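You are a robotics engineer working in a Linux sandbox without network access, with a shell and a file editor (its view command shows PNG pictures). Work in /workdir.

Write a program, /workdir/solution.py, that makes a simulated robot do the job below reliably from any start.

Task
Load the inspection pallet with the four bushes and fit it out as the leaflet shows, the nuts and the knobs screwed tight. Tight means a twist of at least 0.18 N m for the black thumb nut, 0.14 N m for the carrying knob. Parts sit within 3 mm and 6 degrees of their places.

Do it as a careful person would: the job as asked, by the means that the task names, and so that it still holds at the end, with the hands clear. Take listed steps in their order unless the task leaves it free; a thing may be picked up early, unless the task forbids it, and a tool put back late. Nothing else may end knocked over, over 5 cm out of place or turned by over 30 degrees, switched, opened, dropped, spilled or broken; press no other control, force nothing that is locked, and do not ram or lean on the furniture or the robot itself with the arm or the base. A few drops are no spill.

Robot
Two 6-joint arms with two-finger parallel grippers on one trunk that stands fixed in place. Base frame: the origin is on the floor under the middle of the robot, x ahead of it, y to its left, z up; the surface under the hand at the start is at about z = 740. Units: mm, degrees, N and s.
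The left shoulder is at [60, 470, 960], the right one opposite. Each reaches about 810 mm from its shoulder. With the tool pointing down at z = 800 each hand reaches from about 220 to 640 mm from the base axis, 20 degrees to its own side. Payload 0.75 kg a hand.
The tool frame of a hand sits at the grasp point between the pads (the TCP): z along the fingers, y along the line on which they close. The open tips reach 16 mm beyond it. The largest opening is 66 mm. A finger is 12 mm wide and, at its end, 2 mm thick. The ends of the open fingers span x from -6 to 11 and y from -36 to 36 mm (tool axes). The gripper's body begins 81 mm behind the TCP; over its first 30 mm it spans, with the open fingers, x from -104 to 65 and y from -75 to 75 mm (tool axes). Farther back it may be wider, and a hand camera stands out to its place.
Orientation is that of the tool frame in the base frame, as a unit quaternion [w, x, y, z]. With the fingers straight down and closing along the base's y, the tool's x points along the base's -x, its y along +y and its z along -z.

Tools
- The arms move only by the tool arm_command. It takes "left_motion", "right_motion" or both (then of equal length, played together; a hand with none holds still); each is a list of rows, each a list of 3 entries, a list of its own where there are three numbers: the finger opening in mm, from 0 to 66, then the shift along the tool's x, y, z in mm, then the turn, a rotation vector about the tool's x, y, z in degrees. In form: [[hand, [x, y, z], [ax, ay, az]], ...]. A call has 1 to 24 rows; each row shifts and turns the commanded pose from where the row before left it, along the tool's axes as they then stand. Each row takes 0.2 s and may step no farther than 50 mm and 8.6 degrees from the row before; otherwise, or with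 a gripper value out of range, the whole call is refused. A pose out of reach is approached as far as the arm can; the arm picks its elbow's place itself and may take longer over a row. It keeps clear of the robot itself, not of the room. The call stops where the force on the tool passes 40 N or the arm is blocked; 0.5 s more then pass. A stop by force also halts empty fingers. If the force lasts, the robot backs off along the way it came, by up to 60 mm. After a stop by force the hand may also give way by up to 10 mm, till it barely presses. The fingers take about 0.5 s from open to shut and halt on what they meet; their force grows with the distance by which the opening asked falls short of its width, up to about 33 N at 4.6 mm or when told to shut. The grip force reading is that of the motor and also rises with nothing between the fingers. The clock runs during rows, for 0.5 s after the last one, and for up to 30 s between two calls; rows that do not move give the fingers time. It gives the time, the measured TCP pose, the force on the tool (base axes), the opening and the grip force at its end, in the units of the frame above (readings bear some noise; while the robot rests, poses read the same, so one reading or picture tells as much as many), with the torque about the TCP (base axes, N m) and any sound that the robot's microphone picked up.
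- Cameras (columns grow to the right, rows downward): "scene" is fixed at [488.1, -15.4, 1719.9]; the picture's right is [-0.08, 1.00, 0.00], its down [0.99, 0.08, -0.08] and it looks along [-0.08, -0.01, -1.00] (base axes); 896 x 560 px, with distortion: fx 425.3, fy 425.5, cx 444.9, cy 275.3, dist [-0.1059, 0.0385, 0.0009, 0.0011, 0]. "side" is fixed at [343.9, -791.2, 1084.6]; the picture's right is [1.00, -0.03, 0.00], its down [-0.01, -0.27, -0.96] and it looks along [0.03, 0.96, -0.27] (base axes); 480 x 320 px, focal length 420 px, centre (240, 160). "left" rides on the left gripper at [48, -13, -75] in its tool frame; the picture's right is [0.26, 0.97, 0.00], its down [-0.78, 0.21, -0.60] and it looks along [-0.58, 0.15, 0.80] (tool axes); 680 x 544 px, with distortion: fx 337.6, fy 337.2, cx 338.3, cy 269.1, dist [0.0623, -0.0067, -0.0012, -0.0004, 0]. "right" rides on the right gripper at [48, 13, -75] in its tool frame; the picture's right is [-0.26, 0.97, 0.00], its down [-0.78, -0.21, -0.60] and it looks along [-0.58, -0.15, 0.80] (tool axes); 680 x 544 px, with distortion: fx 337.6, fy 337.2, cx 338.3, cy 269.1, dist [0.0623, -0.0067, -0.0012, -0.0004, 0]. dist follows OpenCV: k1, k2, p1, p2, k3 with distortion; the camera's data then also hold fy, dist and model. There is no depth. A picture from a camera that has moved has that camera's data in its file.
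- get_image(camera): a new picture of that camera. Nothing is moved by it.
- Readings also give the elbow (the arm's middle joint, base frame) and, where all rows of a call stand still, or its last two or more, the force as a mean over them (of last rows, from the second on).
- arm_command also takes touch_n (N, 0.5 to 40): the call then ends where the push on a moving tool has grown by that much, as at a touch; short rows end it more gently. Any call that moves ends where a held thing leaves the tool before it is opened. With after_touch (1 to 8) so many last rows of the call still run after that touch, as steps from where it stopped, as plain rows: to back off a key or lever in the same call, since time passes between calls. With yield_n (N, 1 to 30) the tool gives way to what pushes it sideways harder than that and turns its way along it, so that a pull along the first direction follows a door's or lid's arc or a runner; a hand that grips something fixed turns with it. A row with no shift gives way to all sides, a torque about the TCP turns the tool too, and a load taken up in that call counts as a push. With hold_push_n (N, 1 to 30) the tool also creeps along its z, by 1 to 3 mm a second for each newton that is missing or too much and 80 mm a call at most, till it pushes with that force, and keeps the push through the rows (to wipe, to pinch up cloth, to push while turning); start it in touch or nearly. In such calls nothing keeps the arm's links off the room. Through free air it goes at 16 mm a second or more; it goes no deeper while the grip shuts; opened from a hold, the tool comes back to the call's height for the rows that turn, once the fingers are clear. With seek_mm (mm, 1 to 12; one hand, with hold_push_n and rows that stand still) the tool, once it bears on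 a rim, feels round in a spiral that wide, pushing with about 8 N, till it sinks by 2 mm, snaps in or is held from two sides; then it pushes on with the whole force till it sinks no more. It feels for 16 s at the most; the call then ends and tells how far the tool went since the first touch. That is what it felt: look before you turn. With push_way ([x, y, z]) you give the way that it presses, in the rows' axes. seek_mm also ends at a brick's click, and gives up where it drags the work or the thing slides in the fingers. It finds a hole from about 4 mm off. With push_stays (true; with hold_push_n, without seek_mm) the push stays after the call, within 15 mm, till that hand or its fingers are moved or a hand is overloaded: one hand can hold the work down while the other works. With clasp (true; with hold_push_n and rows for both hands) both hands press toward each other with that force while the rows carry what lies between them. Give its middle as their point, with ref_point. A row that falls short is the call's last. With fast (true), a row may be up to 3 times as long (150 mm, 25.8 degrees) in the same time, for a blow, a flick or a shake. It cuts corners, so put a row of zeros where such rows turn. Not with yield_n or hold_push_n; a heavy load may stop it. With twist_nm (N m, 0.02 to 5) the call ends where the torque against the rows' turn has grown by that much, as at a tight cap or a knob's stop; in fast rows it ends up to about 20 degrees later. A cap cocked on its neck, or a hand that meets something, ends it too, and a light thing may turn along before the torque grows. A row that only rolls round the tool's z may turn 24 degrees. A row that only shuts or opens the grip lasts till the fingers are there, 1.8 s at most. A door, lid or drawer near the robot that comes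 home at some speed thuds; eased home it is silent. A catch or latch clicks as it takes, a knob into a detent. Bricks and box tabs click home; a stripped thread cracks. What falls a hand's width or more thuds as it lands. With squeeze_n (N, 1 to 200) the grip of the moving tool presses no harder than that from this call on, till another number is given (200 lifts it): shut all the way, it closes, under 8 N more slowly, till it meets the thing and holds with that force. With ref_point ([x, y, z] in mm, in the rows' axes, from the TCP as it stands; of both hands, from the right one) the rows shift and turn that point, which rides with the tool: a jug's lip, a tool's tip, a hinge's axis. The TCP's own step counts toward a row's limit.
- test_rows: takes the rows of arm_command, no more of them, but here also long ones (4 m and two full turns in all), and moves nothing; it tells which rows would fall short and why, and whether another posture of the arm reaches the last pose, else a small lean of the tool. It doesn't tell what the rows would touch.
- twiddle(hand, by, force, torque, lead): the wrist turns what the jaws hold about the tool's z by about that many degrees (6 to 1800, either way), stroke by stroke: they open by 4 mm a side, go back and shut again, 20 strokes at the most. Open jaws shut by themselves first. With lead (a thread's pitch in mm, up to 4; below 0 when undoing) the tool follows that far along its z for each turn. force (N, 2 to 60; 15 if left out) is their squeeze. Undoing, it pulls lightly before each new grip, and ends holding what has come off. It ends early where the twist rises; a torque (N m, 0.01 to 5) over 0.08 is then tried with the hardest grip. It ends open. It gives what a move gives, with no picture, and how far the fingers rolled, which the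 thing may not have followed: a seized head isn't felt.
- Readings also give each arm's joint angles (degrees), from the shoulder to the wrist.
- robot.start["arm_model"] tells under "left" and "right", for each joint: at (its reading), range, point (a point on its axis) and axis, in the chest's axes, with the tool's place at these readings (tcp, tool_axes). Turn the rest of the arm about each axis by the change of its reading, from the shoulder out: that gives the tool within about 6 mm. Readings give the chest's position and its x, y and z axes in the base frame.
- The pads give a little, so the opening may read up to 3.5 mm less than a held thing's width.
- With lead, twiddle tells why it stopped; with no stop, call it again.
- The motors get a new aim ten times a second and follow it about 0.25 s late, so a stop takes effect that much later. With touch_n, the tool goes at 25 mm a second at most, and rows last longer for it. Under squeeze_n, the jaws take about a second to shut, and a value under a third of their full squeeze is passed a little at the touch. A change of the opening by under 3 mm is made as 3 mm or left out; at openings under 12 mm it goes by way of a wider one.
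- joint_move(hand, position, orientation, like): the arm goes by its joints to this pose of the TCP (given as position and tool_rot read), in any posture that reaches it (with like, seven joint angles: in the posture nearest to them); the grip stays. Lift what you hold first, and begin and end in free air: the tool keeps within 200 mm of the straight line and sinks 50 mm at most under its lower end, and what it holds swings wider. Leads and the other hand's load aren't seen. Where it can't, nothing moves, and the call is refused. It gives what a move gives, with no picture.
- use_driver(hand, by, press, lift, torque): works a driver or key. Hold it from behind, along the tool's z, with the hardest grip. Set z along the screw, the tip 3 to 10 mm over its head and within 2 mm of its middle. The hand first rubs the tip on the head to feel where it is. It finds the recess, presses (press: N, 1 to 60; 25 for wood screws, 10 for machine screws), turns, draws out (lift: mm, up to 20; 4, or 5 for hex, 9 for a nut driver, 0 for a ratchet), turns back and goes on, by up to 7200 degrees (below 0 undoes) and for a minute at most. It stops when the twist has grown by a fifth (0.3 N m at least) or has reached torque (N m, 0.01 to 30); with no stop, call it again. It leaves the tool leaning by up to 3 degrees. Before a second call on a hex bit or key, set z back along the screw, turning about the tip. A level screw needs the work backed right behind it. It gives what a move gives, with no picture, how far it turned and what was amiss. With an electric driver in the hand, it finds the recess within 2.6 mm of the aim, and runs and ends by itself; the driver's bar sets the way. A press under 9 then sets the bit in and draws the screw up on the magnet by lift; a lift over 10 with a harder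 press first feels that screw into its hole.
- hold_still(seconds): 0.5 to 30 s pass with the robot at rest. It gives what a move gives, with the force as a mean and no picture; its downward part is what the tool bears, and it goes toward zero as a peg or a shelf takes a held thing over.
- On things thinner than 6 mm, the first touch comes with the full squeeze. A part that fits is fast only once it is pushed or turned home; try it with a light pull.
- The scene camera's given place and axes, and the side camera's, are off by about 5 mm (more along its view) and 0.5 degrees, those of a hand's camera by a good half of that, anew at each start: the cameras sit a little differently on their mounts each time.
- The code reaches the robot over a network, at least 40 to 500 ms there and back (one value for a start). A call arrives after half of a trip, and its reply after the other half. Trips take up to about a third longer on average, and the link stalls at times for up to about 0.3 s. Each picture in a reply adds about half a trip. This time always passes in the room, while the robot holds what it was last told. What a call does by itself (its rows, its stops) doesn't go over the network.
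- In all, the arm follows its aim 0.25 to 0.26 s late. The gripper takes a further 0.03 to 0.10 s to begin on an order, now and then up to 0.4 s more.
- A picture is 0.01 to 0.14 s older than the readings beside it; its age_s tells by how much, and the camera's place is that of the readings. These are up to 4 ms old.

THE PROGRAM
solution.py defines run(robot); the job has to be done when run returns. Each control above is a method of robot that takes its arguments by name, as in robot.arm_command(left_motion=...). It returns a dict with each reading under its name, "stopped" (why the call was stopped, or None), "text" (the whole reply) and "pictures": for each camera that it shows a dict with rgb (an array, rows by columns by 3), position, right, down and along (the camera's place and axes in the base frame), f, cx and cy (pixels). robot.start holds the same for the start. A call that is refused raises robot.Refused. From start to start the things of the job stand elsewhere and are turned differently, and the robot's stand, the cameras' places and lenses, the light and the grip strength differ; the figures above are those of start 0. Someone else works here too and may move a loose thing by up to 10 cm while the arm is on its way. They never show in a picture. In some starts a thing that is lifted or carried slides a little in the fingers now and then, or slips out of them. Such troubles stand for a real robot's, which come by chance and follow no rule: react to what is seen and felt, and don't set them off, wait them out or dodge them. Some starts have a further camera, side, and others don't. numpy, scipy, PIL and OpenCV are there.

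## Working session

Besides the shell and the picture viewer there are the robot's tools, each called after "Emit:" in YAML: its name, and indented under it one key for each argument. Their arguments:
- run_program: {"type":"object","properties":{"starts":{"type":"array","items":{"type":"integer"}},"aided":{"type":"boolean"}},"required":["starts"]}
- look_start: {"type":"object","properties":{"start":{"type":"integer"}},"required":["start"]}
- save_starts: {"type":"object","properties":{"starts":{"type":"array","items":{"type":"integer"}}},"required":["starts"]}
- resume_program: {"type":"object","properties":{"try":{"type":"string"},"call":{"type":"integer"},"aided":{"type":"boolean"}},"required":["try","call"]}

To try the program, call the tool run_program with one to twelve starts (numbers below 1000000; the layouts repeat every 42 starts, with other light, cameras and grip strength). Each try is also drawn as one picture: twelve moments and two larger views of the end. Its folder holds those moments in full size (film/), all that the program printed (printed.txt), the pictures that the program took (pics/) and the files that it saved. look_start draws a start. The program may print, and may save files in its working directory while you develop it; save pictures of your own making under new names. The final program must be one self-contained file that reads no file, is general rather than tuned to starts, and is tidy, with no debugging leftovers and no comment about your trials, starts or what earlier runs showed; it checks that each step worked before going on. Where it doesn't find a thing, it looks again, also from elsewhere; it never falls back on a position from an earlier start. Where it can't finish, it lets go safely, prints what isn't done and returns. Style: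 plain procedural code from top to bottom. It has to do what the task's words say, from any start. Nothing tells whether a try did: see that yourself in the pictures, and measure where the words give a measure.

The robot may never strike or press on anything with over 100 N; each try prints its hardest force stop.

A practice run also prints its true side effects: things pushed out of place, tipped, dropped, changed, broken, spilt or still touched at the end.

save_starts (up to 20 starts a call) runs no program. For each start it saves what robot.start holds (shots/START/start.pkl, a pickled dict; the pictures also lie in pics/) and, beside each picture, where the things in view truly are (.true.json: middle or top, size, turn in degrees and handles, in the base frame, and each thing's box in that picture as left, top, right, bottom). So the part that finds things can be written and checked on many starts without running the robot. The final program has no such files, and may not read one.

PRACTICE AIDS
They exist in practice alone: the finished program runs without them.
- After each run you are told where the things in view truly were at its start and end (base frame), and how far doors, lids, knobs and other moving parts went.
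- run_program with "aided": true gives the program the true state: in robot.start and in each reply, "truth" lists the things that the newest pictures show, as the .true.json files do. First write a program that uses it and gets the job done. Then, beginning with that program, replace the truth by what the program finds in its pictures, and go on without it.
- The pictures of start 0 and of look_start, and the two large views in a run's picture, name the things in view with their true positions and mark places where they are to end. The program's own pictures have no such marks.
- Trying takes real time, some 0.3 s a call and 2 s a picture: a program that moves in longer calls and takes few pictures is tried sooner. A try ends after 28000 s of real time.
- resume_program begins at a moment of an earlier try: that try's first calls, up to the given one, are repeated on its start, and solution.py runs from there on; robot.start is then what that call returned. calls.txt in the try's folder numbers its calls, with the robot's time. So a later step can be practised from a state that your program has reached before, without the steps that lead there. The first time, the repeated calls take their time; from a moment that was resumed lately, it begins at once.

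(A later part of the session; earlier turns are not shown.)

```bash
cd /workdir; cat src/50_tracking.py src/60_planning.py; cat dev/debug.py; cat dev/N.sh dev/L.sh; cat build.py; cat dev/ed.py
```

```text
# ---------------------------------------------------------------- keeping track of the work

def new_job(robot):
    """All that is known of the arms and the work.

    "errors" holds each arm's joint errors and shift and, last, the pallet's x, y and turn; "spread" is their covariance.
    """
    job = {"robot": robot, "errors": np.zeros(21), "spread": np.diag(([1.5] * 6 + [7, 7, 2]) * 2 + [1, 1, 1]) ** 2.0,
           "loose": [], "fitted": [], "boards": [], "rack": None, "arms": []}
    for first, name in zip((0, 9), HANDS):
        arm = {"robot": robot, "name": name, "first": first, "errors": job["errors"][first:first + 9],
               "opening": 66.0, "held": None, "point": PINCH, "droop": DROOP.copy(), "friction": FRICTION.copy(),
               "looked": np.zeros(6), "mount_share": 0.5, "sighted": False}
        take_reply(arm, robot.start)
        arm["aim"] = read_pose(arm)
        arm["given_mount"] = arm["mount"] = inv(arm["aim"]) @ view_of(robot.start["pictures"][name])["pose"]
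        job["arms"].append(arm)
    return job


def pallet_pose(job):
    x, y, yaw = job["errors"][18:]
    return upright(x, y, DECK, yaw)


def seat_pose(job, seat):
    return pallet_pose(job) @ seat["place"]


def find_mount(arm, picture):
    """Find how the camera sits on the hand from where the fingers show."""
    view = view_of(picture, arm["given_mount"])
    view["rgb"] = np.minimum(view["rgb"], 110)
    fit = best_fit(view, lambda _eye: finger_edges(reading(arm, "opening")), np.eye(4), view["pose"][:3, 3],
                   np.diag([3, 3, 3, 0.3, 0.3, 0.3]) ** 2, view["hidden"], 40, 0.9, (16, 10, 6, 4, 2.5, 2, 2))
    if fit["share"] > arm["mount_share"]:
        arm["mount"], arm["mount_share"] = inv(fit["pose"]) @ arm["given_mount"], fit["share"]


def hand_view(arm):
    """A new picture from the hand's camera, with the fingers marked as hiding the rest."""
    picture = arm["robot"].get_image(camera=arm["name"])["pictures"][arm["name"]]
    if arm["mount_share"] < 0.9 and arm["held"] is None:
        find_mount(arm, picture)
    view = view_of(picture)
    view["joints"] = joints_of(arm["name"], view["pose"] @ inv(arm["given_mount"]))
    view["pose"] = arm["mount"]
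    for side in (1, -1):
        points = finger_points(reading(arm, "opening"), side)
        blot(view["hidden"], view, points[points[:, 2] > -31], 3)
        blot(view["hidden"], view, points[points[:, 2] < -28], 3)
    view["pose"] = true_pose(arm, view["joints"]) @ arm["mount"]
    return view


def track_pallet(job, arm, view, tries=15):
    """Fit the pallet in a hand's picture and learn the arm's errors from it. Tells whether the fit held."""
    hidden, pallet, own = view["hidden"].copy(), pallet_pose(job), slice(arm["first"], arm["first"] + 9)
    for seat in job["fitted"]:
        blot(hidden, view, carry(seat_pose(job, seat), part_points(seat["kind"], 0)), 5)
    if arm["held"]:
        blot(hidden, view, carry(true_pose(arm, view["joints"]) @ arm["held"]["pose"], part_points(arm["held"]["kind"])), 4)
    gone = np.abs(wrapped(view["joints"] - arm["looked"])) @ (1, 1, 0.5, 0.3, 0.5, 0.1)
    growth = np.zeros(21)
    growth[own] = min(0.15 + gone / 40, 1) * np.array([0.1, 0.2, 0.2, 0.3, 0.3, 0.3, 1, 1, 1])
    growth[18:] = 0.5, 0.5, 0.25
    known = job["spread"] + np.diag(growth ** 2)
    slopes = np.zeros((6, 21))
    slopes[:, own] = -np.hstack([joint_slopes(arm, view["joints"], pallet[:3, 3]), np.eye(6, 3)])
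    slopes[(0, 1, 5), (18, 19, 20)] = 1
    for nudged in (0, 4):
        known[18:, 18:] += np.diag([nudged, nudged, nudged / 2]) ** 2
        spread = slopes @ known @ slopes.T + 1e-4 * np.eye(6)
        fit = best_fit(view, pallet_edges, pallet, pallet[:3, 3], spread, hidden, tries + 8 * nudged, 0.8)
        if fit["hits"] >= 22 and fit["share"] >= (0.65 if fit["hits"] >= 45 else 0.85):
            gain = known @ slopes.T @ inv(spread)
            job["errors"] += gain @ fit["change"]
            job["spread"] = known + gain @ (fit["spread"] - spread) @ gain.T
            seen_from = inv(fit["pose"]) @ view["pose"]
            for _ in range(2):
                rest = true_pose(arm, view["joints"]) @ arm["mount"] @ inv(pallet_pose(job) @ seen_from)
                job["errors"] += gain @ twist_of(rest, pallet[:3, 3])
            view["pose"], arm["looked"] = true_pose(arm, view["joints"]) @ arm["mount"], view["joints"]
            return True
    return False


def track_held(arm, view):
    """Measure how the held part sits in the fingers."""
    held = arm["held"]
    kind, in_hand = held["kind"], dict(view, pose=arm["mount"])
    hidden = view["hidden"] * (kind == "nut")
    for spread, tries in (((1.2, 0.5, 1.2, 1, 1.5, 1), 6), ((4, 1, 4, 2, 10, 2), 40)):
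        fit = best_fit(in_hand, lambda eye: part_edges(kind, eye), held["pose"], PINCH, np.diag(spread) ** 2.0,
                       hidden, tries, 0.8)
        if fit["hits"] >= 20 and fit["share"] >= 0.6:
            held["pose"] = fit["pose"]
            arm["point"] = carry(fit["pose"], (0, 0, PARTS[kind]["foot"]))
            return
    raise Trouble(f"the {kind} is not seen in the fingers")


def track_part(view, part, across, tries):
    """Fit a standing part near where it is thought to be. Tells whether it was found."""
    kind = part["kind"]
    spread = np.diag([across, across, 0.4 * across + 0.5, 0.4, 0.4, across if kind == "clamp" else 0.1]) ** 2.0
    fit = best_fit(view, lambda eye: part_edges(kind, eye, 0), part["pose"], part["pose"][:3, 3], spread,
                   view["hidden"], tries, 0.85)
    found = fit["hits"] >= 30 and fit["share"] >= 0.62
    if found:
        height = PARTS[kind]["top"] * 0.6
        part["pose"] = raised(upright(*carry(fit["pose"], (0, 0, height)), heading(fit["pose"][:, 0])), -height)
    return found


def survey(job):
    """With both arms out of the way, find the pallet, the rack, the leaflet and the loose parts from above."""
    for arm in job["arms"]:
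        park(arm)
    view = view_of(job["robot"].get_image(camera="scene")["pictures"]["scene"])
    plan = colour_plan(view)
    top = bench_top(plan)
    pallet, score = find_slab(view, plan, PALLET, plan["dark"] & top)
    if score < 0.6:
        raise Trouble("the pallet is not seen")
    labels = [sample(view["rgb"], project(view, carry(pallet, [[(x, side * y, 0) for x in range(-20, 21, 2)]
                                                              for y in range(56, 66)]))).mean() for side in (-1, 1)]
    job["errors"][18:] = pallet[0, 3], pallet[1, 3], heading(pallet[:, 0]) + 180 * np.argmax(labels)
    on_pallet = slab_mask(pallet, PALLET, 4)
    job["rack"] = find_slab(view, plan, RACK, (plan["dark"] + 2.0 * plan["blue"]) * (top & ~on_pallet))[0]
    on_rack = slab_mask(job["rack"], RACK, 4)
    outlines = find_boards(top & ~plan["bench"] & ~morph(on_pallet | on_rack, cv2.MORPH_DILATE, 8))
    job["boards"] = [foot_of(view, outline) for outline in outlines]
    barred = np.any([outline_mask(outline) for outline in outlines] + [on_pallet, ~morph(top, cv2.MORPH_DILATE, 24)], 0)
    found = find_parts(view, plan, barred, on_rack)
    job["loose"] = [part for kind in PARTS for part in
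                    sorted((p for p in found if p["kind"] == kind), key=lambda p: p["doubt"])[:len(PARTS[kind]["seats"])]]
    job["free"] = np.any([morph(plan["bench"], cv2.MORPH_CLOSE, 10)]
                         + [slab_mask(part["pose"], (76, 76)) & top for part in job["loose"]], 0)


def sight_pallet(job, arm):
    """Look at the whole pallet with this hand, which shows the arm's errors."""
    towards = (pallet_pose(job)[:3, 3] - SHOULDER[arm["name"]]) * (1, 1, 0)
    hits = 0
    for back, height, yaw in ((25, 925, 0), (20, 890, 35), (20, 890, -35), (60, 950, 0)):
        spot = SHOULDER[arm["name"]] + towards / norm(towards) * min(norm(towards) - back, 555)
        travel(arm, frame((spot[0], spot[1], height), tool_axes(heading(towards) + yaw, 0)))
        hits += track_pallet(job, arm, hand_view(arm), 20 if hits else 120)
        if hits == 2:
            arm["sighted"] = True
            return
    raise Trouble(f"the {arm['name']} hand does not see the pallet")


# ---------------------------------------------------------------- choosing hand and grip

def relief_of(job, without):
    """The height of everything on the bench but one part, cell by cell, with a narrow and a wide margin."""
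    relief = np.full(GRID.shape[:2], TABLE, np.float32)
    relief[slab_mask(pallet_pose(job), PALLET) | slab_mask(job["rack"], RACK)] = DECK
    shapes = [carry(pallet_pose(job), 4 * ring(8) + (x, y, height)) for x, y, height in STUDS]
    shapes += [carry(seat_pose(job, seat), part_points(seat["kind"])) for seat in job["fitted"] if seat is not without]
    shapes += [carry(part["pose"], part_points(part["kind"])) for part in job["loose"] if part is not without]
    for points in sorted(shapes, key=lambda p: p[:, 2].max()):
        cv2.fillConvexPoly(relief, cv2.convexHull(cells_of(points).round().astype(np.int32)), points[:, 2].max())
    for foot, width in job["boards"]:
        local = carry(inv(foot), GRID)
        relief = np.maximum(relief, TABLE + np.clip(1.7 * local[..., 0], 0, 320) * (np.abs(local[..., 1]) < width / 2))
    return [cv2.dilate(relief.astype(np.float32), disc(margin)) for margin in (2, 8)]


def grip_pose(pose, height, yaw, lean):
    axes = tool_axes(yaw, lean)
    return frame(carry(pose, (0, 0, height + min(lean / 16, 2.4))) - axes @ PINCH, axes)


def hand_points(arm, width):
    """Points all over the underside of a hand whose fingers open and shut on this width, in the tool frame."""
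    rail = [(x, y, z) for x, z in ((-38, -99), (-22, -79), (0, -79), (22, -79), (35, -99)) for y in range(-77, 78, 7)]
    housing = [(x, y, z) for x, z in ((-104, -95), (-85, -103), (-113, -115)) for y in range(-24, 25, 6)]
    camera = [arm["mount"][:3, 3] + (x, y, z) for x, z in ((-4, -6), (7, 4), (18, -8)) for y in range(-12, 13, 4)]
    fingers = [finger_points(opening, side) for opening in (width - 2, width + 12) for side in (1, -1)]
    return np.vstack(fingers + [rail, housing, camera])


def pose_cost(arm, pose, points, reliefs):
    """How awkward a pose is for the arm, and how near the hand comes to other things there."""
    joints = joints_for(arm, pose)
    if not 29 < joints[2] < 150 or joints[4] < 22 or abs(joints[3]) > 100 or abs(joints[5]) > 150:
        return np.inf
    if joints_for(arm, raised(pose, 40))[2] < 24:
        return np.inf
    points = carry(pose, points)
    hard, soft = ((sample(relief, cells_of(points)[None])[0] - points[:, 2]).max() for relief in reliefs)
    return (max(56 - joints[2], 0) ** 2 / 25 + max(36 - joints[4], 0) + abs(joints[3]) / 20 + abs(joints[5]) / 20
            + np.clip(20 * hard, 0, 60 + max(hard, 0)) + np.clip(2 * soft, 0, 10))


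def cost_of(plan):
    return plan["cost"]


def plan_move(arm, kind, source, target, reliefs, sweep=0):
    """The easiest grip by which this arm takes a part from the source to the target and there turns it by sweep."""
    best = {"cost": np.inf}
    for height, across, width, unwelcome in PARTS[kind]["grips"]:
        points = hand_points(arm, width)
        for lean in LEANS:
            cost, yaws = unwelcome + 0.3 * lean + 0.03 * max(lean - 20, 0) ** 2, []
            for pose in (source, target):
                if cost >= best["cost"]:
                    break
                if kind == "clamp":
                    choices = heading(pose[:, 0]) + across + np.array([0, 180])
                else:
                    choices = heading(pose[:3, 3] - SHOULDER[arm["name"]]) + np.arange(100, -101, -10)
                costs = [pose_cost(arm, grip_pose(pose, height, yaw, lean), points, reliefs) for yaw in choices]
                if pose is target:
                    costs = [max(costs[k:k + sweep // 10 + 1]) for k in range(len(costs) - sweep // 10)]
                cost += min(costs)
                yaws.append(choices[np.argmin(costs)])
            if cost < best["cost"]:
                best = {"cost": cost, "arm": arm, "lean": lean, "height": height, "width": width,
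                        "take": yaws[0], "put": yaws[1]}
    return best


def plan_strokes(job, arm, seat, leans):
    """The lean, and the first and last heading, of the longest easy stroke round a threaded part."""
    pose, reliefs = seat_pose(job, seat), relief_of(job, seat)
    height, _, width, _ = PARTS[seat["kind"]]["grips"][0]
    points, best = hand_points(arm, width + 2), (0,)
    for lean in leans:
        merit = 0
        for yaw in heading(pose[:3, 3] - SHOULDER[arm["name"]]) + np.arange(150, -151, -5):
            if merit <= 0:
                merit, first = 0, yaw
            merit += 40 - 0.15 * lean - pose_cost(arm, grip_pose(pose, height, yaw, lean), points, reliefs)
            best = max(best, (merit, lean, first, yaw))
    if best[0] <= 0:
        raise Trouble(f"the {arm['name']} hand has no room to turn the {seat['kind']}")
    return best[1:]


def bench_stops(job, kind):
    """Free places on the bench near the robot's middle, as seats."""
    room = morph(job["free"] & (relief_of(job, None)[0] <= TABLE), cv2.MORPH_ERODE, 36)
    spots = GRID[room] * (1, 1, 0) + (0, 0, TABLE)
    stops = []
    while len(spots) and len(stops) < 3:
        spot = spots[np.max([norm(spots - SHOULDER[name], axis=1) for name in HANDS], 0).argmin()]
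        stops.append({"kind": kind, "place": inv(pallet_pose(job)) @ upright(*spot), "entry": 0})
        spots = spots[norm(spots - spot, axis=1) > 50]
    return stops


def plan_part(job, kind):
    """Which loose part goes to which seat next, by which hand and grip; or where it is set down for the other hand."""
    pegged, sweep = PARTS[kind]["foot"] < 0, 50 if kind in THREADS else 0
    seats = [seat for seat in job["open"] if seat["kind"] == kind]
    parts = [(part, relief_of(job, part)) for part in job["loose"] if part["kind"] == kind]
    if not parts:
        raise Trouble(f"no loose {kind} is seen")
    plans = [[min((dict(plan_move(arm, kind, part["pose"], seat_pose(job, seat), reliefs, sweep), part=part, seat=seat)
                   for arm in job["arms"]), key=cost_of) for part, reliefs in parts] for seat in seats]
    pairs = zip(*linear_sum_assignment([[min(plan["cost"], 100) for plan in row] for row in plans]))
    best = (max if pegged else min)((plans[row][column] for row, column in pairs), key=cost_of)
    if best["cost"] > 50:
        target = seat_pose(job, best["seat"])
        stops = [seat for seat in seats if seat is not best["seat"]] if pegged else bench_stops(job, kind)
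        for (part, reliefs), stop, (arm, other) in product(parts, stops, (job["arms"], job["arms"][::-1])):
            plan = plan_move(arm, kind, part["pose"], seat_pose(job, stop), reliefs)
            if plan["cost"] + 35 < best["cost"]:
                plan["cost"] += 35 + plan_move(other, kind, seat_pose(job, stop), target, reliefs, sweep)["cost"]
                best = min(best, dict(plan, part=part, seat=stop, then=best.get("then", best["seat"])), key=cost_of)
    if best["cost"] == np.inf:
        raise Trouble(f"no {kind} is within reach")
    return best


# ======== development wrappers (never in the final file)
import builtins, pickle, time as _time, glob as _glob, traceback as _tb, os as _os
np.set_printoptions(suppress=True, linewidth=220, precision=2)
D = {'n': 0, 'job': None, 'pic': 0, 't0': _time.time(), 'truth': None}
def log(*a):
    with open('log.txt', 'a') as f: builtins.print(*a, file=f)
def _extra(r):
    return [l for l in r['text'].split('\n') if l and not l.startswith(('left_', 'right_', 'chest', 'time')) and 'allow' not in l]
class _Robot:
    def __init__(s, r): s.r = r; s.start = r.start; s.Refused = r.Refused; D['time'] = r.start['time']
    def __getattr__(s, k):
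        def f(**kw):
            r = getattr(s.r, k)(**kw); D['n'] += 1
            if 'time' in r: D['time'] = r['time']
            if r.get('truth'): D['truth'] = r['truth']
            if k != 'get_image' and (_extra(r) or r.get('stopped')): log('   !', D['n'], k, r.get('stopped'), _extra(r)); D['bad'] = D.get('bad', 0) + 1
            if D.get('bad', 0) > 15: raise SystemError('bad')
            return r
        return f
def _wrap(name):
    def deco(f):
        old = globals()[name]; globals()[name] = lambda *a, **k: f(old, *a, **k)
    return deco
def truth_near(job, seat):
    T = D['truth']
    if not T: return ''
    D['pal'] = next((t for t in T if 'pallet' in t['name']), D.get('pal'))
    if not D['pal']: return ''
    p = D['pal']; yaw = job['errors'][20] + wrapped(p['yaw'] - job['errors'][20], 180)
    back = inv(upright(*p['centre'][:2], DECK, yaw)); out = []
    for kind in [seat['kind']] + ['clamp'] * (seat['kind'] == 'nut'):
        c = [(np.r_[carry(back, t['centre'])[:2], t['foot_top_z'][0] - DECK - PARTS[kind]['foot']] - seat['place'][:3, 3], t) for t in T if kind in t['name']]
        if c and min(norm(e[0]) for e in c) < 40:
            d, t = min(c, key=lambda e: norm(e[0])); out.append('TRUE %s yaw %.0f tilt %s' % (d.round(1), wrapped(t['yaw'] - yaw), t.get('tilt')) if not out else 'cl %.0f' % wrapped(t['yaw'] - yaw - 90, 180))
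    return ' '.join(out) + ' pal %.0f %.0f %.0f' % (*p['centre'][:2], p['yaw'])
def state(arm):
    return 'F %s T %s g %.1f/%.0f' % (reading(arm, 'ft_force'), reading(arm, 'wrist_torque'), reading(arm, 'opening'), reading(arm, 'grip_force'))
@_wrap('follow')
def _(old, arm, path, learn=0.35, *k):
    b = arm['joints']; pa = np.maximum(path, LEAST_JOINTS); A = aims_for(arm, pa); d0 = arm['droop'].copy()
    try: return old(arm, path, learn, *k)
    finally:
        with open('moves.pkl', 'ab') as f: pickle.dump(dict(n=D['n'], hand=arm['name'], learn=learn, begin=b, path=pa[-4:], count=len(pa), aim=A[-1], rest=pa[-1] - d0, end=arm['joints'], F=reading(arm, 'ft_force'), T=reading(arm, 'wrist_torque')), f)
        g = true_pose(arm, path[-1]); t = true_pose(arm)
        log('  go' if learn else '  push', D['n'], arm['name'][0], carry(g, arm['point']).round(1), 'miss', miss_of(arm, g), 'rot %.1f' % norm(turn_of(g[:3, :3] @ t[:3, :3].T)), state(arm), '|', arm['droop'], '%.2f' % arm['friction'][1], arm['joints'].round(), len(path))
@_wrap('set_grip')
def _(old, arm, o):
    old(arm, o); log('  grip', D['n'], o, state(arm))
@_wrap('hand_view')
def _(old, arm):
    v = old(arm); v['tag'] = '%04d' % D['n']; v['im'] = (255 * (v['rgb'] / 255) ** .7).astype(np.uint8); D['arm'] = arm; return v
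@_wrap('best_fit')
def _(old, view, shape, pose, pivot, spread, hidden, *a, **k):
    r = old(view, shape, pose, pivot, spread, hidden, *a, **k)
    who = [f.name for f in _tb.extract_stack() if f.name not in ('_', '<lambda>')][-1]
    log('   fit', D['n'], who, r['change'], 'hits', r['hits'], 'share %.2f' % r['share'], 'sd', np.sqrt(np.diag(r['spread'])))
    if 'im' in view:
        if 'marks' in r:
            for p, h in zip(r['marks'][2], r['marks'][1]): cv2.circle(view['im'], tuple(p.round().astype(int).tolist()), 1, (0, 255, 0) if h else (255, 0, 255), -1)
        cv2.imwrite('o%s.jpg' % view['tag'], view['im'][..., ::-1])
        with open('fits.pkl', 'ab') as f:
            pickle.dump(dict(n=D['n'], who=who, kind=D.get('kind'), cam=view['pose'], mount=D['arm']['mount'], hand=D['arm']['name'], opening=float(reading(D['arm'], 'opening')), prior=pose, pose=r['pose'], share=r['share'], hits=r['hits']), f)
    return r
@_wrap('track_held')
def _(old, arm, view):
    r = old(arm, view); h = arm['held']; w = true_pose(arm) @ h['pose']; l = inv(pallet_pose(D['job'])) @ w
    log('   held', h['kind'], 'grip pt', carry(h['pose'], (0, 0, h['height'])), 'axis', np.degrees(np.arcsin(h['pose'][:2, 2])), 'on pallet', l[:3, 3], 'tilt %.1f' % tilt_of(l)); return r
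@_wrap('track_pallet')
def _(old, job, arm, *a, **k):
    D['job'] = job; b = inv(pallet_pose(job)) @ true_pose(arm); r = old(job, arm, *a, **k); c = inv(pallet_pose(job)) @ true_pose(arm)
    log('   pallet', r, 'moved', twist_of(c @ inv(b), carry(b, arm['point'])), 'point', carry(c, arm['point']), '|', arm['errors'], job['errors'][18:]); return r
@_wrap('track_part')
def _(old, view, part, *a, **k):
    r = old(view, part, *a, **k); log('   part', part['kind'], r, part['pose'][:3, 3], 'on pallet', (inv(pallet_pose(D['job'])) @ part['pose'])[:3, 3]); return r
@_wrap('plan_part')
def _(old, job, kind, *a):
    t = _time.time(); p = old(job, kind, *a); D['kind'] = kind
    log('SPLAN', D['n'], kind, 'RELAY' * ('then' in p), p['width'], p['arm']['name'], 'cost %.0f lean %d take %.0f put %.0f' % (p['cost'], p['lean'], p['take'], p['put']), p['part']['pose'][:3, 3].round(), '->', p['seat']['place'][:3, 3], '%.1fs' % (_time.time() - t)); return p
@_wrap('survey')
def _(old, job, *a):
    D['job'] = job; r = old(job, *a); log('SURVEY', D['n'], job['errors'][18:], [(p['kind'], p['pose'][:2, 3].round().tolist(), round(float(p.get('doubt', 0)), 1)) for p in job['loose']], [(f[:2, 3].round(), round(heading(f[:, 0])), round(w)) for f, w in job['boards']]); return r
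def _save(job):
    j = dict(job, robot=None, arms=[dict(a, robot=None, reply={k: v for k, v in a['reply'].items() if k != 'pictures'}) for a in job['arms']])
    pickle.dump(j, open('job_%04d.pkl' % D['n'], 'wb')) if not any(a['held'] for a in job['arms']) else 0
@_wrap('fit_next')
def _(old, job, *a):
    _save(job); log('STEP', D['n'], job['open'][0]['kind'], 'sim %.0f real %.0f' % (D['time'], _time.time() - D['t0']))
    if job['open'][0]['kind'] == OPT.get('stop'): raise SystemError('stop')
    return old(job, *a)
@_wrap('begin')
def _(old, robot):
    if robot.start['time'] < 1 or not OPT.get('resume'):
        job = old(robot)
        if 'only' in OPT: job['open'] = [s for s in job['open'] if s['kind'] in OPT['only']]
        return job
    job = pickle.load(open(OPT['resume'], 'rb')); job['robot'] = robot; D['job'] = job; D['n'] = int(OPT['resume'][-8:-4])
    for a in job['arms']: a.update(robot=robot, reply=robot.start, errors=job['errors'][a['first']:a['first'] + 9])
    return job
@_wrap('run')
def _(old, robot):
    try: (globals().get('experiment') or old)(_Robot(robot))
    except SystemError: pass
    except Exception: log(_tb.format_exc()); builtins.print(_tb.format_exc()[-400:])
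    log('END', D['n'], 'sim %.0f real %.0f' % (D['time'], _time.time() - D['t0']))
grep -E "^S|!|Trace|Error|^END" /workdir/runs/$1/log.txt | grep -v "^SURVEY\|^STEP" | sed "s/ T \[[^]]*\]//; s/  */ /g; s/\.0,/,/g; s/\.0\]/]/g; s/\[ /[/g; s/ \]/]/g; s/\. / /g; s/\.\]/]/g; s/TRUE //" | cut -c1-${2:-170}
#!/bin/bash
# L.sh run from to : compact log lines between call numbers
awk -v a=$2 -v b=$3 '{if($2 ~ /^[0-9]+$/ && $1!="down") n=$2} n>=a && n<=b' /workdir/runs/$1/log.txt | sed 's/ T \[[^]]*\]//; s/ |.*//; s/ sd .*//; s/  */ /g; s/\[ /[/g; s/ \]/]/g' | cut -c1-${4:-200}
import glob,sys
src=''.join(open(f).read() for f in sorted(glob.glob('/workdir/src/[0-9]*.py')))
if sys.argv[1:]==['final']:
    src=''.join(l for l in src.splitlines(True) if not l.rstrip().endswith('# DBG'))
else:
    opt=dict(a.split('=') for a in sys.argv[1:])
    src+='\nOPT = %r\n'%opt+open('/workdir/dev/debug.py').read()
    if 'exp' in opt: src+=open('/workdir/dev/'+opt['exp']).read()
compile(src,'solution.py','exec');open('/workdir/solution.py','w').write(src);print(len(src.splitlines()),'lines')
import glob
def F(n): return glob.glob(f'/workdir/src/{n}*.py')[0] if n[0].isdigit() else '/workdir/dev/'+n
def rep(n,*pairs):
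    p=F(n);s=open(p).read()
    for a,b in zip(pairs[::2],pairs[1::2]):
        assert a in s,('missing',a)
        s=s.replace(a,b)
    open(p,'w').write(s)
def cut(n,a,b,new):
    p=F(n);s=open(p).read();i=s.index(a);j=s.index(b,i+1) if b else len(s)
    open(p,'w').write(s[:i]+new+s[j:])
```

```bash
cd /workdir; for s in 2 35; do echo == $s; bash dev/N.sh 021_start$s 190 | grep -v "S run" | tail -60; done
```

```text
== 2
SPLAN 16 mandrel 28 right cost 4 lean 0 take 4 put 34 [355 -449 760] -> [-42 36 0] 1.8s
S put 44 mandrel [0 0 0] above 11.7 [-2.6 3.6 12] yaw -153 tilt 2 pal 452 -228 -88
S put 63 mandrel [0 0 0] above -0.1 [0.2 0.5 0] yaw -154 tilt 0 pal 452 -228 -88
S done 67 mandrel [-0.65 -0.53 0.46] [0.2 0.5 0] yaw -154 tilt 0 pal 452 -228 -88
SPLAN 67 mandrel 28 right cost 4 lean 0 take 14 put 18 [356 -395 760] -> [-42 -36 0] 0.3s
S put 87 mandrel [0 0 0] above 11.9 [-1.2 1.5 11] yaw -178 tilt 3 pal 452 -228 -88
S put 101 mandrel [0 0 0] above 0.0 [-0.3 0.5 0] yaw -177 tilt 0 pal 452 -228 -88
S done 105 mandrel [-0.32 -0.32 0.27] [-0.3 0.5 0] yaw -177 tilt 0 pal 452 -228 -88
SPLAN 105 mandrel 28 right cost 1 lean 0 take 12 put 19 [409 -396 760] -> [42 -36 0] 0.1s
S put 133 mandrel [0 0 0] above -0.1 [-0.2 -0.5 0] yaw -175 tilt 0 pal 452 -228 -88
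S done 137 mandrel [-0.38 0.13 0.23] [-0.2 -0.5 0] yaw -175 tilt 0 pal 452 -228 -88
SPLAN 137 mandrel 28 right cost 0 lean 0 take 3 put 25 [409 -449 760] -> [42 36 0] 0.0s
S put 169 mandrel [0 0 0] above 0.1 [0.3 -0.5 0] yaw -162 tilt 0 pal 452 -228 -88
S done 173 mandrel [-0.59 -0.04 0.32] [0.3 -0.5 0] yaw -162 tilt 0 pal 452 -228 -88
SPLAN 173 bush 44 right cost 6 lean 0 take 54 put 38 [316 -118 740] -> [-42 -36 8] 1.5s
S put 202 bush [0 0 0] above -0.7 [-0.3 -0.5 0] yaw 55 tilt 0 pal 452 -228 -88
S done 206 bush [-0.75 0.06 -0.28] [-0.3 -0.5 0] yaw 55 tilt 0 pal 452 -228 -88
SPLAN 206 bush 44 right cost 6 lean 0 take 46 put 29 [314 -207 740] -> [42 -36 8] 1.0s
S put 232 bush [0 0 0] above -0.5 [-0.2 0.5 0] yaw 9 tilt 0 pal 452 -228 -88
S done 236 bush [0.95 0.28 -0.07] [-0.2 1.5 0] yaw 9 tilt 0 pal 452 -228 -88
SPLAN 236 bush 44 right cost 10 lean 12 take 42 put 25 [506 -65 740] -> [42 36 8] 0.5s
S put 266 bush [0 0 0] above -0.2 [0.2 -1.5 -1] yaw 164 tilt 2 pal 452 -228 -88
S done 270 bush [-1.13 0.13 -0.22] [-0.7 -0.4 0] yaw 164 tilt 0 pal 452 -228 -88
SPLAN 270 bush 44 right cost 17 lean 20 take 50 put 4 [474 21 740] -> [-42 36 8] 0.1s
 ! 279 arm_command stopped in row 5 (right hand): the held thing left the tool; the commanded pose is now the measured one ['stopped in row 5 (right hand): the held thing left the tool; the 
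S TROUBLE 279 the right arm was stopped: stopped in row 5 (right hand): the held thing left the tool; the commanded pose is now the measured one
SPLAN 284 bush 44 right cost 14 lean 16 take 50 put 24 [471 13 740] -> [-42 36 8] 0.1s
S put 311 bush [0 0 0] above -1.0 [1.2 -0.6 0] yaw -56 tilt 1 pal 452 -228 -88
S done 315 bush [0.05 -0.01 -0.71] [0.2 0.5 0] yaw -56 tilt 0 pal 452 -228 -88
SPLAN 315 clamp 50 right cost 13 lean 0 take 419 put 92 [313 30 740] -> [42 0 30] 0.2s
S put 345 clamp [0 0 0] above 0.4 [0 0.5 0] yaw -180 tilt 2 pal 452 -228 -88
S done 349 clamp [-0.21 -0.93 0.6] [0 0.5 0] yaw -180 tilt 0 pal 452 -228 -88
SPLAN 349 clamp 50 right cost 13 lean 0 take 400 put 92 [356 -42 740] -> [-42 0 30] 0.0s
S put 386 clamp [0 0 0] above 0.8 [0 1.5 0] yaw 0 tilt 2 pal 452 -228 -88
S done 390 clamp [0.66 -0.64 0.46] [0 1.5 0] yaw 0 tilt 0 pal 452 -228 -88
SPLAN 390 nut 26 right cost 12 lean 0 take 49 put 56 [419 -57 740] -> [-42 0 40] 0.5s
S put 415 nut [0 0 0] above 3.9 [-0 0.5 6] yaw 74 tilt 0 cl -90 pal 452 -228 -88
S first 417 170.00815467916527 F [0.5 0.4 5.6] g 24.8/20 [-0 0.5 5] yaw -95 tilt 0 cl -90 pal 452 -228 -88
S pull 418 2.990481673929935 F [0.7 -0.7 -8.6] g 25.0/20 [-0 0.2 5] yaw -95 tilt 0 cl -90 pal 451 -228 -87
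 ! 419 arm_command stopped in row 8 (right hand): the held thing left the tool; the commanded pose is now the measured one ['stopped in row 8 (right hand): the held thing left the tool; the 
S TROUBLE 419 the right arm was stopped: stopped in row 8 (right hand): the held thing left the tool; the commanded pose is now the measured one
SPLAN 424 nut 26 right cost 17 lean 0 take 37 put 46 [309 -282 740] -> [-42 0 40] 0.2s
S put 450 nut [0 0 0] above 18.2 [-0.2 -1.1 5] yaw -96 tilt 0 cl -89 pal 448 -228 -86
S put 456 nut [0 0 0] above 16.8 [-0.2 -1.1 5] yaw -96 tilt 0 cl -89 pal 448 -228 -86
S put 469 nut [0.64 0.64 0] above 16.6 [-0.2 -1.1 5] yaw -105 tilt 0 cl -89 pal 448 -228 -86
S put 482 nut [-0.64 0.64 0] above 16.4 [-0.2 -1.1 5] yaw -105 tilt 0 cl -89 pal 448 -228 -86
S put 488 nut [-0.64 -0.64 0] above 16.3 [-0.1 -0.1 5] yaw -103 tilt 0 cl -89 pal 447 -228 -86
S put 500 nut [0.64 -0.64 0] above 14.7 [-0.2 -0.3 5] yaw -103 tilt 0 cl -90 pal 446 -228 -85
S put 511 nut [1.39 0.8 0] above 18.4 [-0.2 -0.3 5] yaw -103 tilt 0 cl -89 pal 446 -228 -85
S put 524 nut [0 1.6 0] above 18.2 [-0.2 -0.3 5] yaw -102 tilt 0 cl -89 pal 446 -228 -85
S put 537 nut [-1.39 0.8 0] above 19.0 [-0.3 0.2 5] yaw -105 tilt 0 cl -89 pal 441 -228 -83
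 ! 540 arm_command stopped in row 3 (right hand): the held thing left the tool; the commanded pose is now the measured one ['stopped in row 3 (right hand): the held thing left the tool; the 
S TROUBLE 540 the right arm was stopped: stopped in row 3 (right hand): the held thing left the tool; the commanded pose is now the measured one
SPLAN 544 knob 28 right cost 2 lean 0 take -12 put 63 [370 -536 740] -> [-100 0 0] 0.2s
S TROUBLE 564 the fingers did not close on the knob
SPLAN 567 knob 28 right cost 2 lean 0 take -7 put 63 [385 -509 740] -> [-100 0 0] 0.2s
S TROUBLE 569 the knob is not where it was
SPLAN 572 knob 28 right cost 2 lean 0 take -7 put 63 [385 -509 740] -> [-100 0 0] 0.2s
S TROUBLE 574 the knob is not where it was
END 577 sim 890 real 1757
== 35
SPLAN 515 nut 26 right cost 18 lean 0 take 56 put 38 [352 -326 740] -> [42 0 40] 0.1s
S put 541 nut [0 0 0] above 3.4 [0 0.3 6] yaw -33 tilt 0 cl -90 pal 456 -217 -89
S first 543 154.28789119917528 F [-0.3 -0.7 5.7] g 24.6/33 [0 0.3 5] yaw 174 tilt 0 cl -90 pal 456 -217 -89
S pull 544 0.7607344481970131 F [-6 -3.4 -9.2] g 24.6/33 [-0 -1 5] yaw 174 tilt 0 cl 89 pal 453 -218 -90
S strokes 0 295.0
S tight 583 [0.07 0.04 0.05] F [1.6 1 1.1] g 24.9/33 [-0 0 3] yaw 1 tilt 0 cl 89 pal 452 -219 -90
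S tight 586 [0.03 -0.02 0.05] F [2.4 1.4 -1.5] g 24.9/33 [-0 0 3] yaw -7 tilt 0 cl 89 pal 452 -219 -90
S tight 589 [0.06 0.06 0.02] F [-0.2 -2 -1.2] g 24.9/33 [-0 0 3] yaw -15 tilt 0 cl 89 pal 452 -219 -90
S tight 592 [0.05 0.03 0] F [1.6 0.8 0] g 24.9/33 [-0 0 3] yaw -23 tilt 0 cl 89 pal 452 -219 -90
S tight 601 [0.02 -0.02 0.02] F [1.1 1.2 0.3] g 24.6/33 [-0 0 3] yaw -31 tilt 0 cl 89 pal 452 -219 -90
S tight 604 [0.05 0.07 0.06] F [3.2 2.5 0.4] g 24.6/33 [-0 0 3] yaw -39 tilt 0 cl 89 pal 452 -219 -90
S tight 607 [0.05 0.06 0.04] F [1.6 0.8 0.4] g 24.6/33 [-0 0 3] yaw -47 tilt 0 cl 89 pal 452 -219 -90
S tight 610 [-0.02 -0.04 -0.02] F [2.6 1.9 0.2] g 24.6/33 [-0 0 3] yaw -55 tilt 0 cl 89 pal 452 -219 -90
S tight 619 [-0.01 0.02 0.03] F [3.8 2.2 0.9] g 24.6/33 [-0 0 3] yaw -63 tilt 0 cl 89 pal 452 -219 -90
S tight 622 [0.01 -0.02 0.01] F [2.9 1.3 -0.2] g 24.6/34 [-0 0 3] yaw -71 tilt 0 cl 89 pal 452 -219 -90
S tight 625 [-0.01 0.02 0.01] F [2.9 1.5 -0.9] g 24.6/33 [-0 0 3] yaw -79 tilt 0 cl 89 pal 452 -219 -90
S tight 628 [-0.05 -0.03 -0.02] F [3.3 1.3 0.3] g 24.6/33 [-0 0 3] yaw -88 tilt 0 cl 89 pal 452 -219 -90
S done 631 nut [4.78 2.54 0] [-0 0 3] yaw -88 tilt 0 cl 89 pal 452 -219 -90
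SPLAN 631 knob 28 right cost 2 lean 0 take -14 put 51 [463 -570 740] -> [100 0 0] 0.2s
S put 655 knob [0 0 0] above 6.9 pal 452 -219 -90
S first 657 174.75507610434443 F [0.1 -0.2 5.6] g 26.3/33 pal 452 -219 -90
S pull 658 4.584206678078772 F [0.5 0.3 -9.6] g 26.3/34 pal 452 -218 -91
S put 676 knob [0 0 0] above 7.1 pal 451 -220 -91
S first 678 170.456426273048 F [-2.3 -0.4 3.6] g 26.6/34 pal 451 -220 -91
S pull 679 6.187727817036375 F [3.1 1.2 -10.7] g 26.6/32 pal 454 -220 -89
S put 699 knob [0.64 0.64 0] above 7.2 pal 452 -221 -90
S first 701 168.32351459426945 F [-4.1 -1 -8.4] g 26.6/33 pal 452 -221 -90
S pull 702 5.163689303055548 F [0.2 0.8 -11.2] g 26.6/33 pal 452 -221 -90
 ! 709 arm_command stopped in row 16 (right hand): the held thing left the tool; the commanded pose is now the measured one ['stopped in row 16 (right hand): the held thing left the tool; th
S TROUBLE 709 the right arm was stopped: stopped in row 16 (right hand): the held thing left the tool; the commanded pose is now the measured one
SPLAN 713 knob 28 right cost 2 lean 0 take 33 put 71 [353 -276 740] -> [-100 0 0] 0.1s
S put 737 knob [0 0 0] above 7.0 [-1 -1 8] yaw 36 tilt 0 pal 453 -222 -90
S first 739 174.80515757314745 F [0.6 -0.2 0.8] g 26.3/33 [-2 -1 7] yaw -138 tilt 0 pal 453 -223 -90
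S pull 740 0.4229172806734596 F [-7.8 -6.4 -6.8] g 26.3/33 [-1 -0.2 7] yaw -139 tilt 0 pal 451 -223 -89
S strokes 0 295.0
S tight 820 [0.22 0.21 0.19] F [-1.2 -2.2 0.1] g 26.3/32 [-1 0.5 0] yaw 36 tilt 0 pal 450 -225 -88
S tight 823 [0.4 0.4 0.36] F [0.7 0.2 0.4] g 26.3/32 [-1 0.5 0] yaw 36 tilt 0 pal 450 -225 -88
S tight 826 [0.44 0.49 0.48] F [-2.8 -0.9 0.6] g 26.3/32 [-1 0.5 0] yaw 36 tilt 0 pal 450 -225 -88
S tight 829 [0.27 0.23 0.24] F [-1 -1 0.2] g 26.6/33 [-1 0.5 0] yaw 36 tilt 0 pal 450 -225 -88
S tight 838 [0.19 0.19 0.17] F [-1.4 -0.4 1.4] g 26.3/33 [-1 0.5 0] yaw 36 tilt 0 pal 450 -225 -88
S tight 841 [0.45 0.43 0.4] F [-6.1 -6.7 -0.4] g 26.3/33 [-1 0.5 0] yaw 36 tilt 0 pal 450 -225 -88
S tight 844 [0.48 0.51 0.48] F [-3.4 -5 1.2] g 26.3/33 [-1 0.5 0] yaw 36 tilt 0 pal 450 -225 -88
S tight 847 [0.23 0.24 0.22] F [-1.8 -1.8 3] g 26.6/33 [-1 0.5 0] yaw 36 tilt 0 pal 450 -225 -88
S tight 856 [0.27 0.23 0.25] F [-2.9 -3.6 0.6] g 26.3/33 [-1 0.5 0] yaw 36 tilt 0 pal 450 -225 -88
S tight 859 [0.41 0.38 0.4] F [-2.9 -3.4 0.2] g 26.3/33 [-1 0.5 0] yaw 36 tilt 0 pal 450 -225 -88
S tight 862 [0.48 0.48 0.49] F [-5 -5.3 -0.8] g 26.3/33 [-1 0.5 0] yaw 36 tilt 0 pal 450 -225 -88
S tight 865 [0.34 0.33 0.32] F [-1.2 -3.5 2.5] g 26.6/32 [-1 0.5 0] yaw 36 tilt 0 pal 450 -225 -88
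S done 868 knob [0.04 0.86 0.08] [-1 0.5 0] yaw 36 tilt 0 pal 450 -225 -88
S TROUBLE 868 no loose knob is seen
SPLAN 872 ball 14 right cost 1 lean 0 take 7 put 35 [507 -417 760] -> [-100 -52 0] 0.5s
S put 902 ball [0 0 0] above 0.1 [0.1 -0.5 0] yaw -155 tilt 2 pal 450 -225 -88
S done 906 ball [0.12 0.25 0.27] [-0.9 0.5 0] yaw -156 tilt 0 pal 450 -225 -88
SPLAN 906 ball 14 right cost 0 lean 0 take 8 put 22 [454 -415 760] -> [100 -52 0] 0.2s
S put 935 ball [0 0 0] above -0.3 [0.2 -0.5 0] yaw -169 tilt 0 pal 450 -225 -88
S done 939 ball [0.03 0.06 0.05] [-0.7 0.5 0] yaw -169 tilt 0 pal 450 -225 -88
SPLAN 939 ball 14 right cost 0 lean 0 take 0 put 38 [453 -470 760] -> [-100 52 0] 0.1s
S put 966 ball [0 0 0] above 11.5 [-2.2 1.6 12] yaw -145 tilt 1 pal 450 -225 -88
S put 978 ball [0 0 0] above 0.3 [0.7 -1.5 0] yaw -148 tilt 8 pal 450 -225 -88
S done 982 ball [-0.2 -0.2 0.13] [-0.2 0.5 0] yaw -148 tilt 0 pal 450 -225 -88
END 985 sim 1813 real 4109
```

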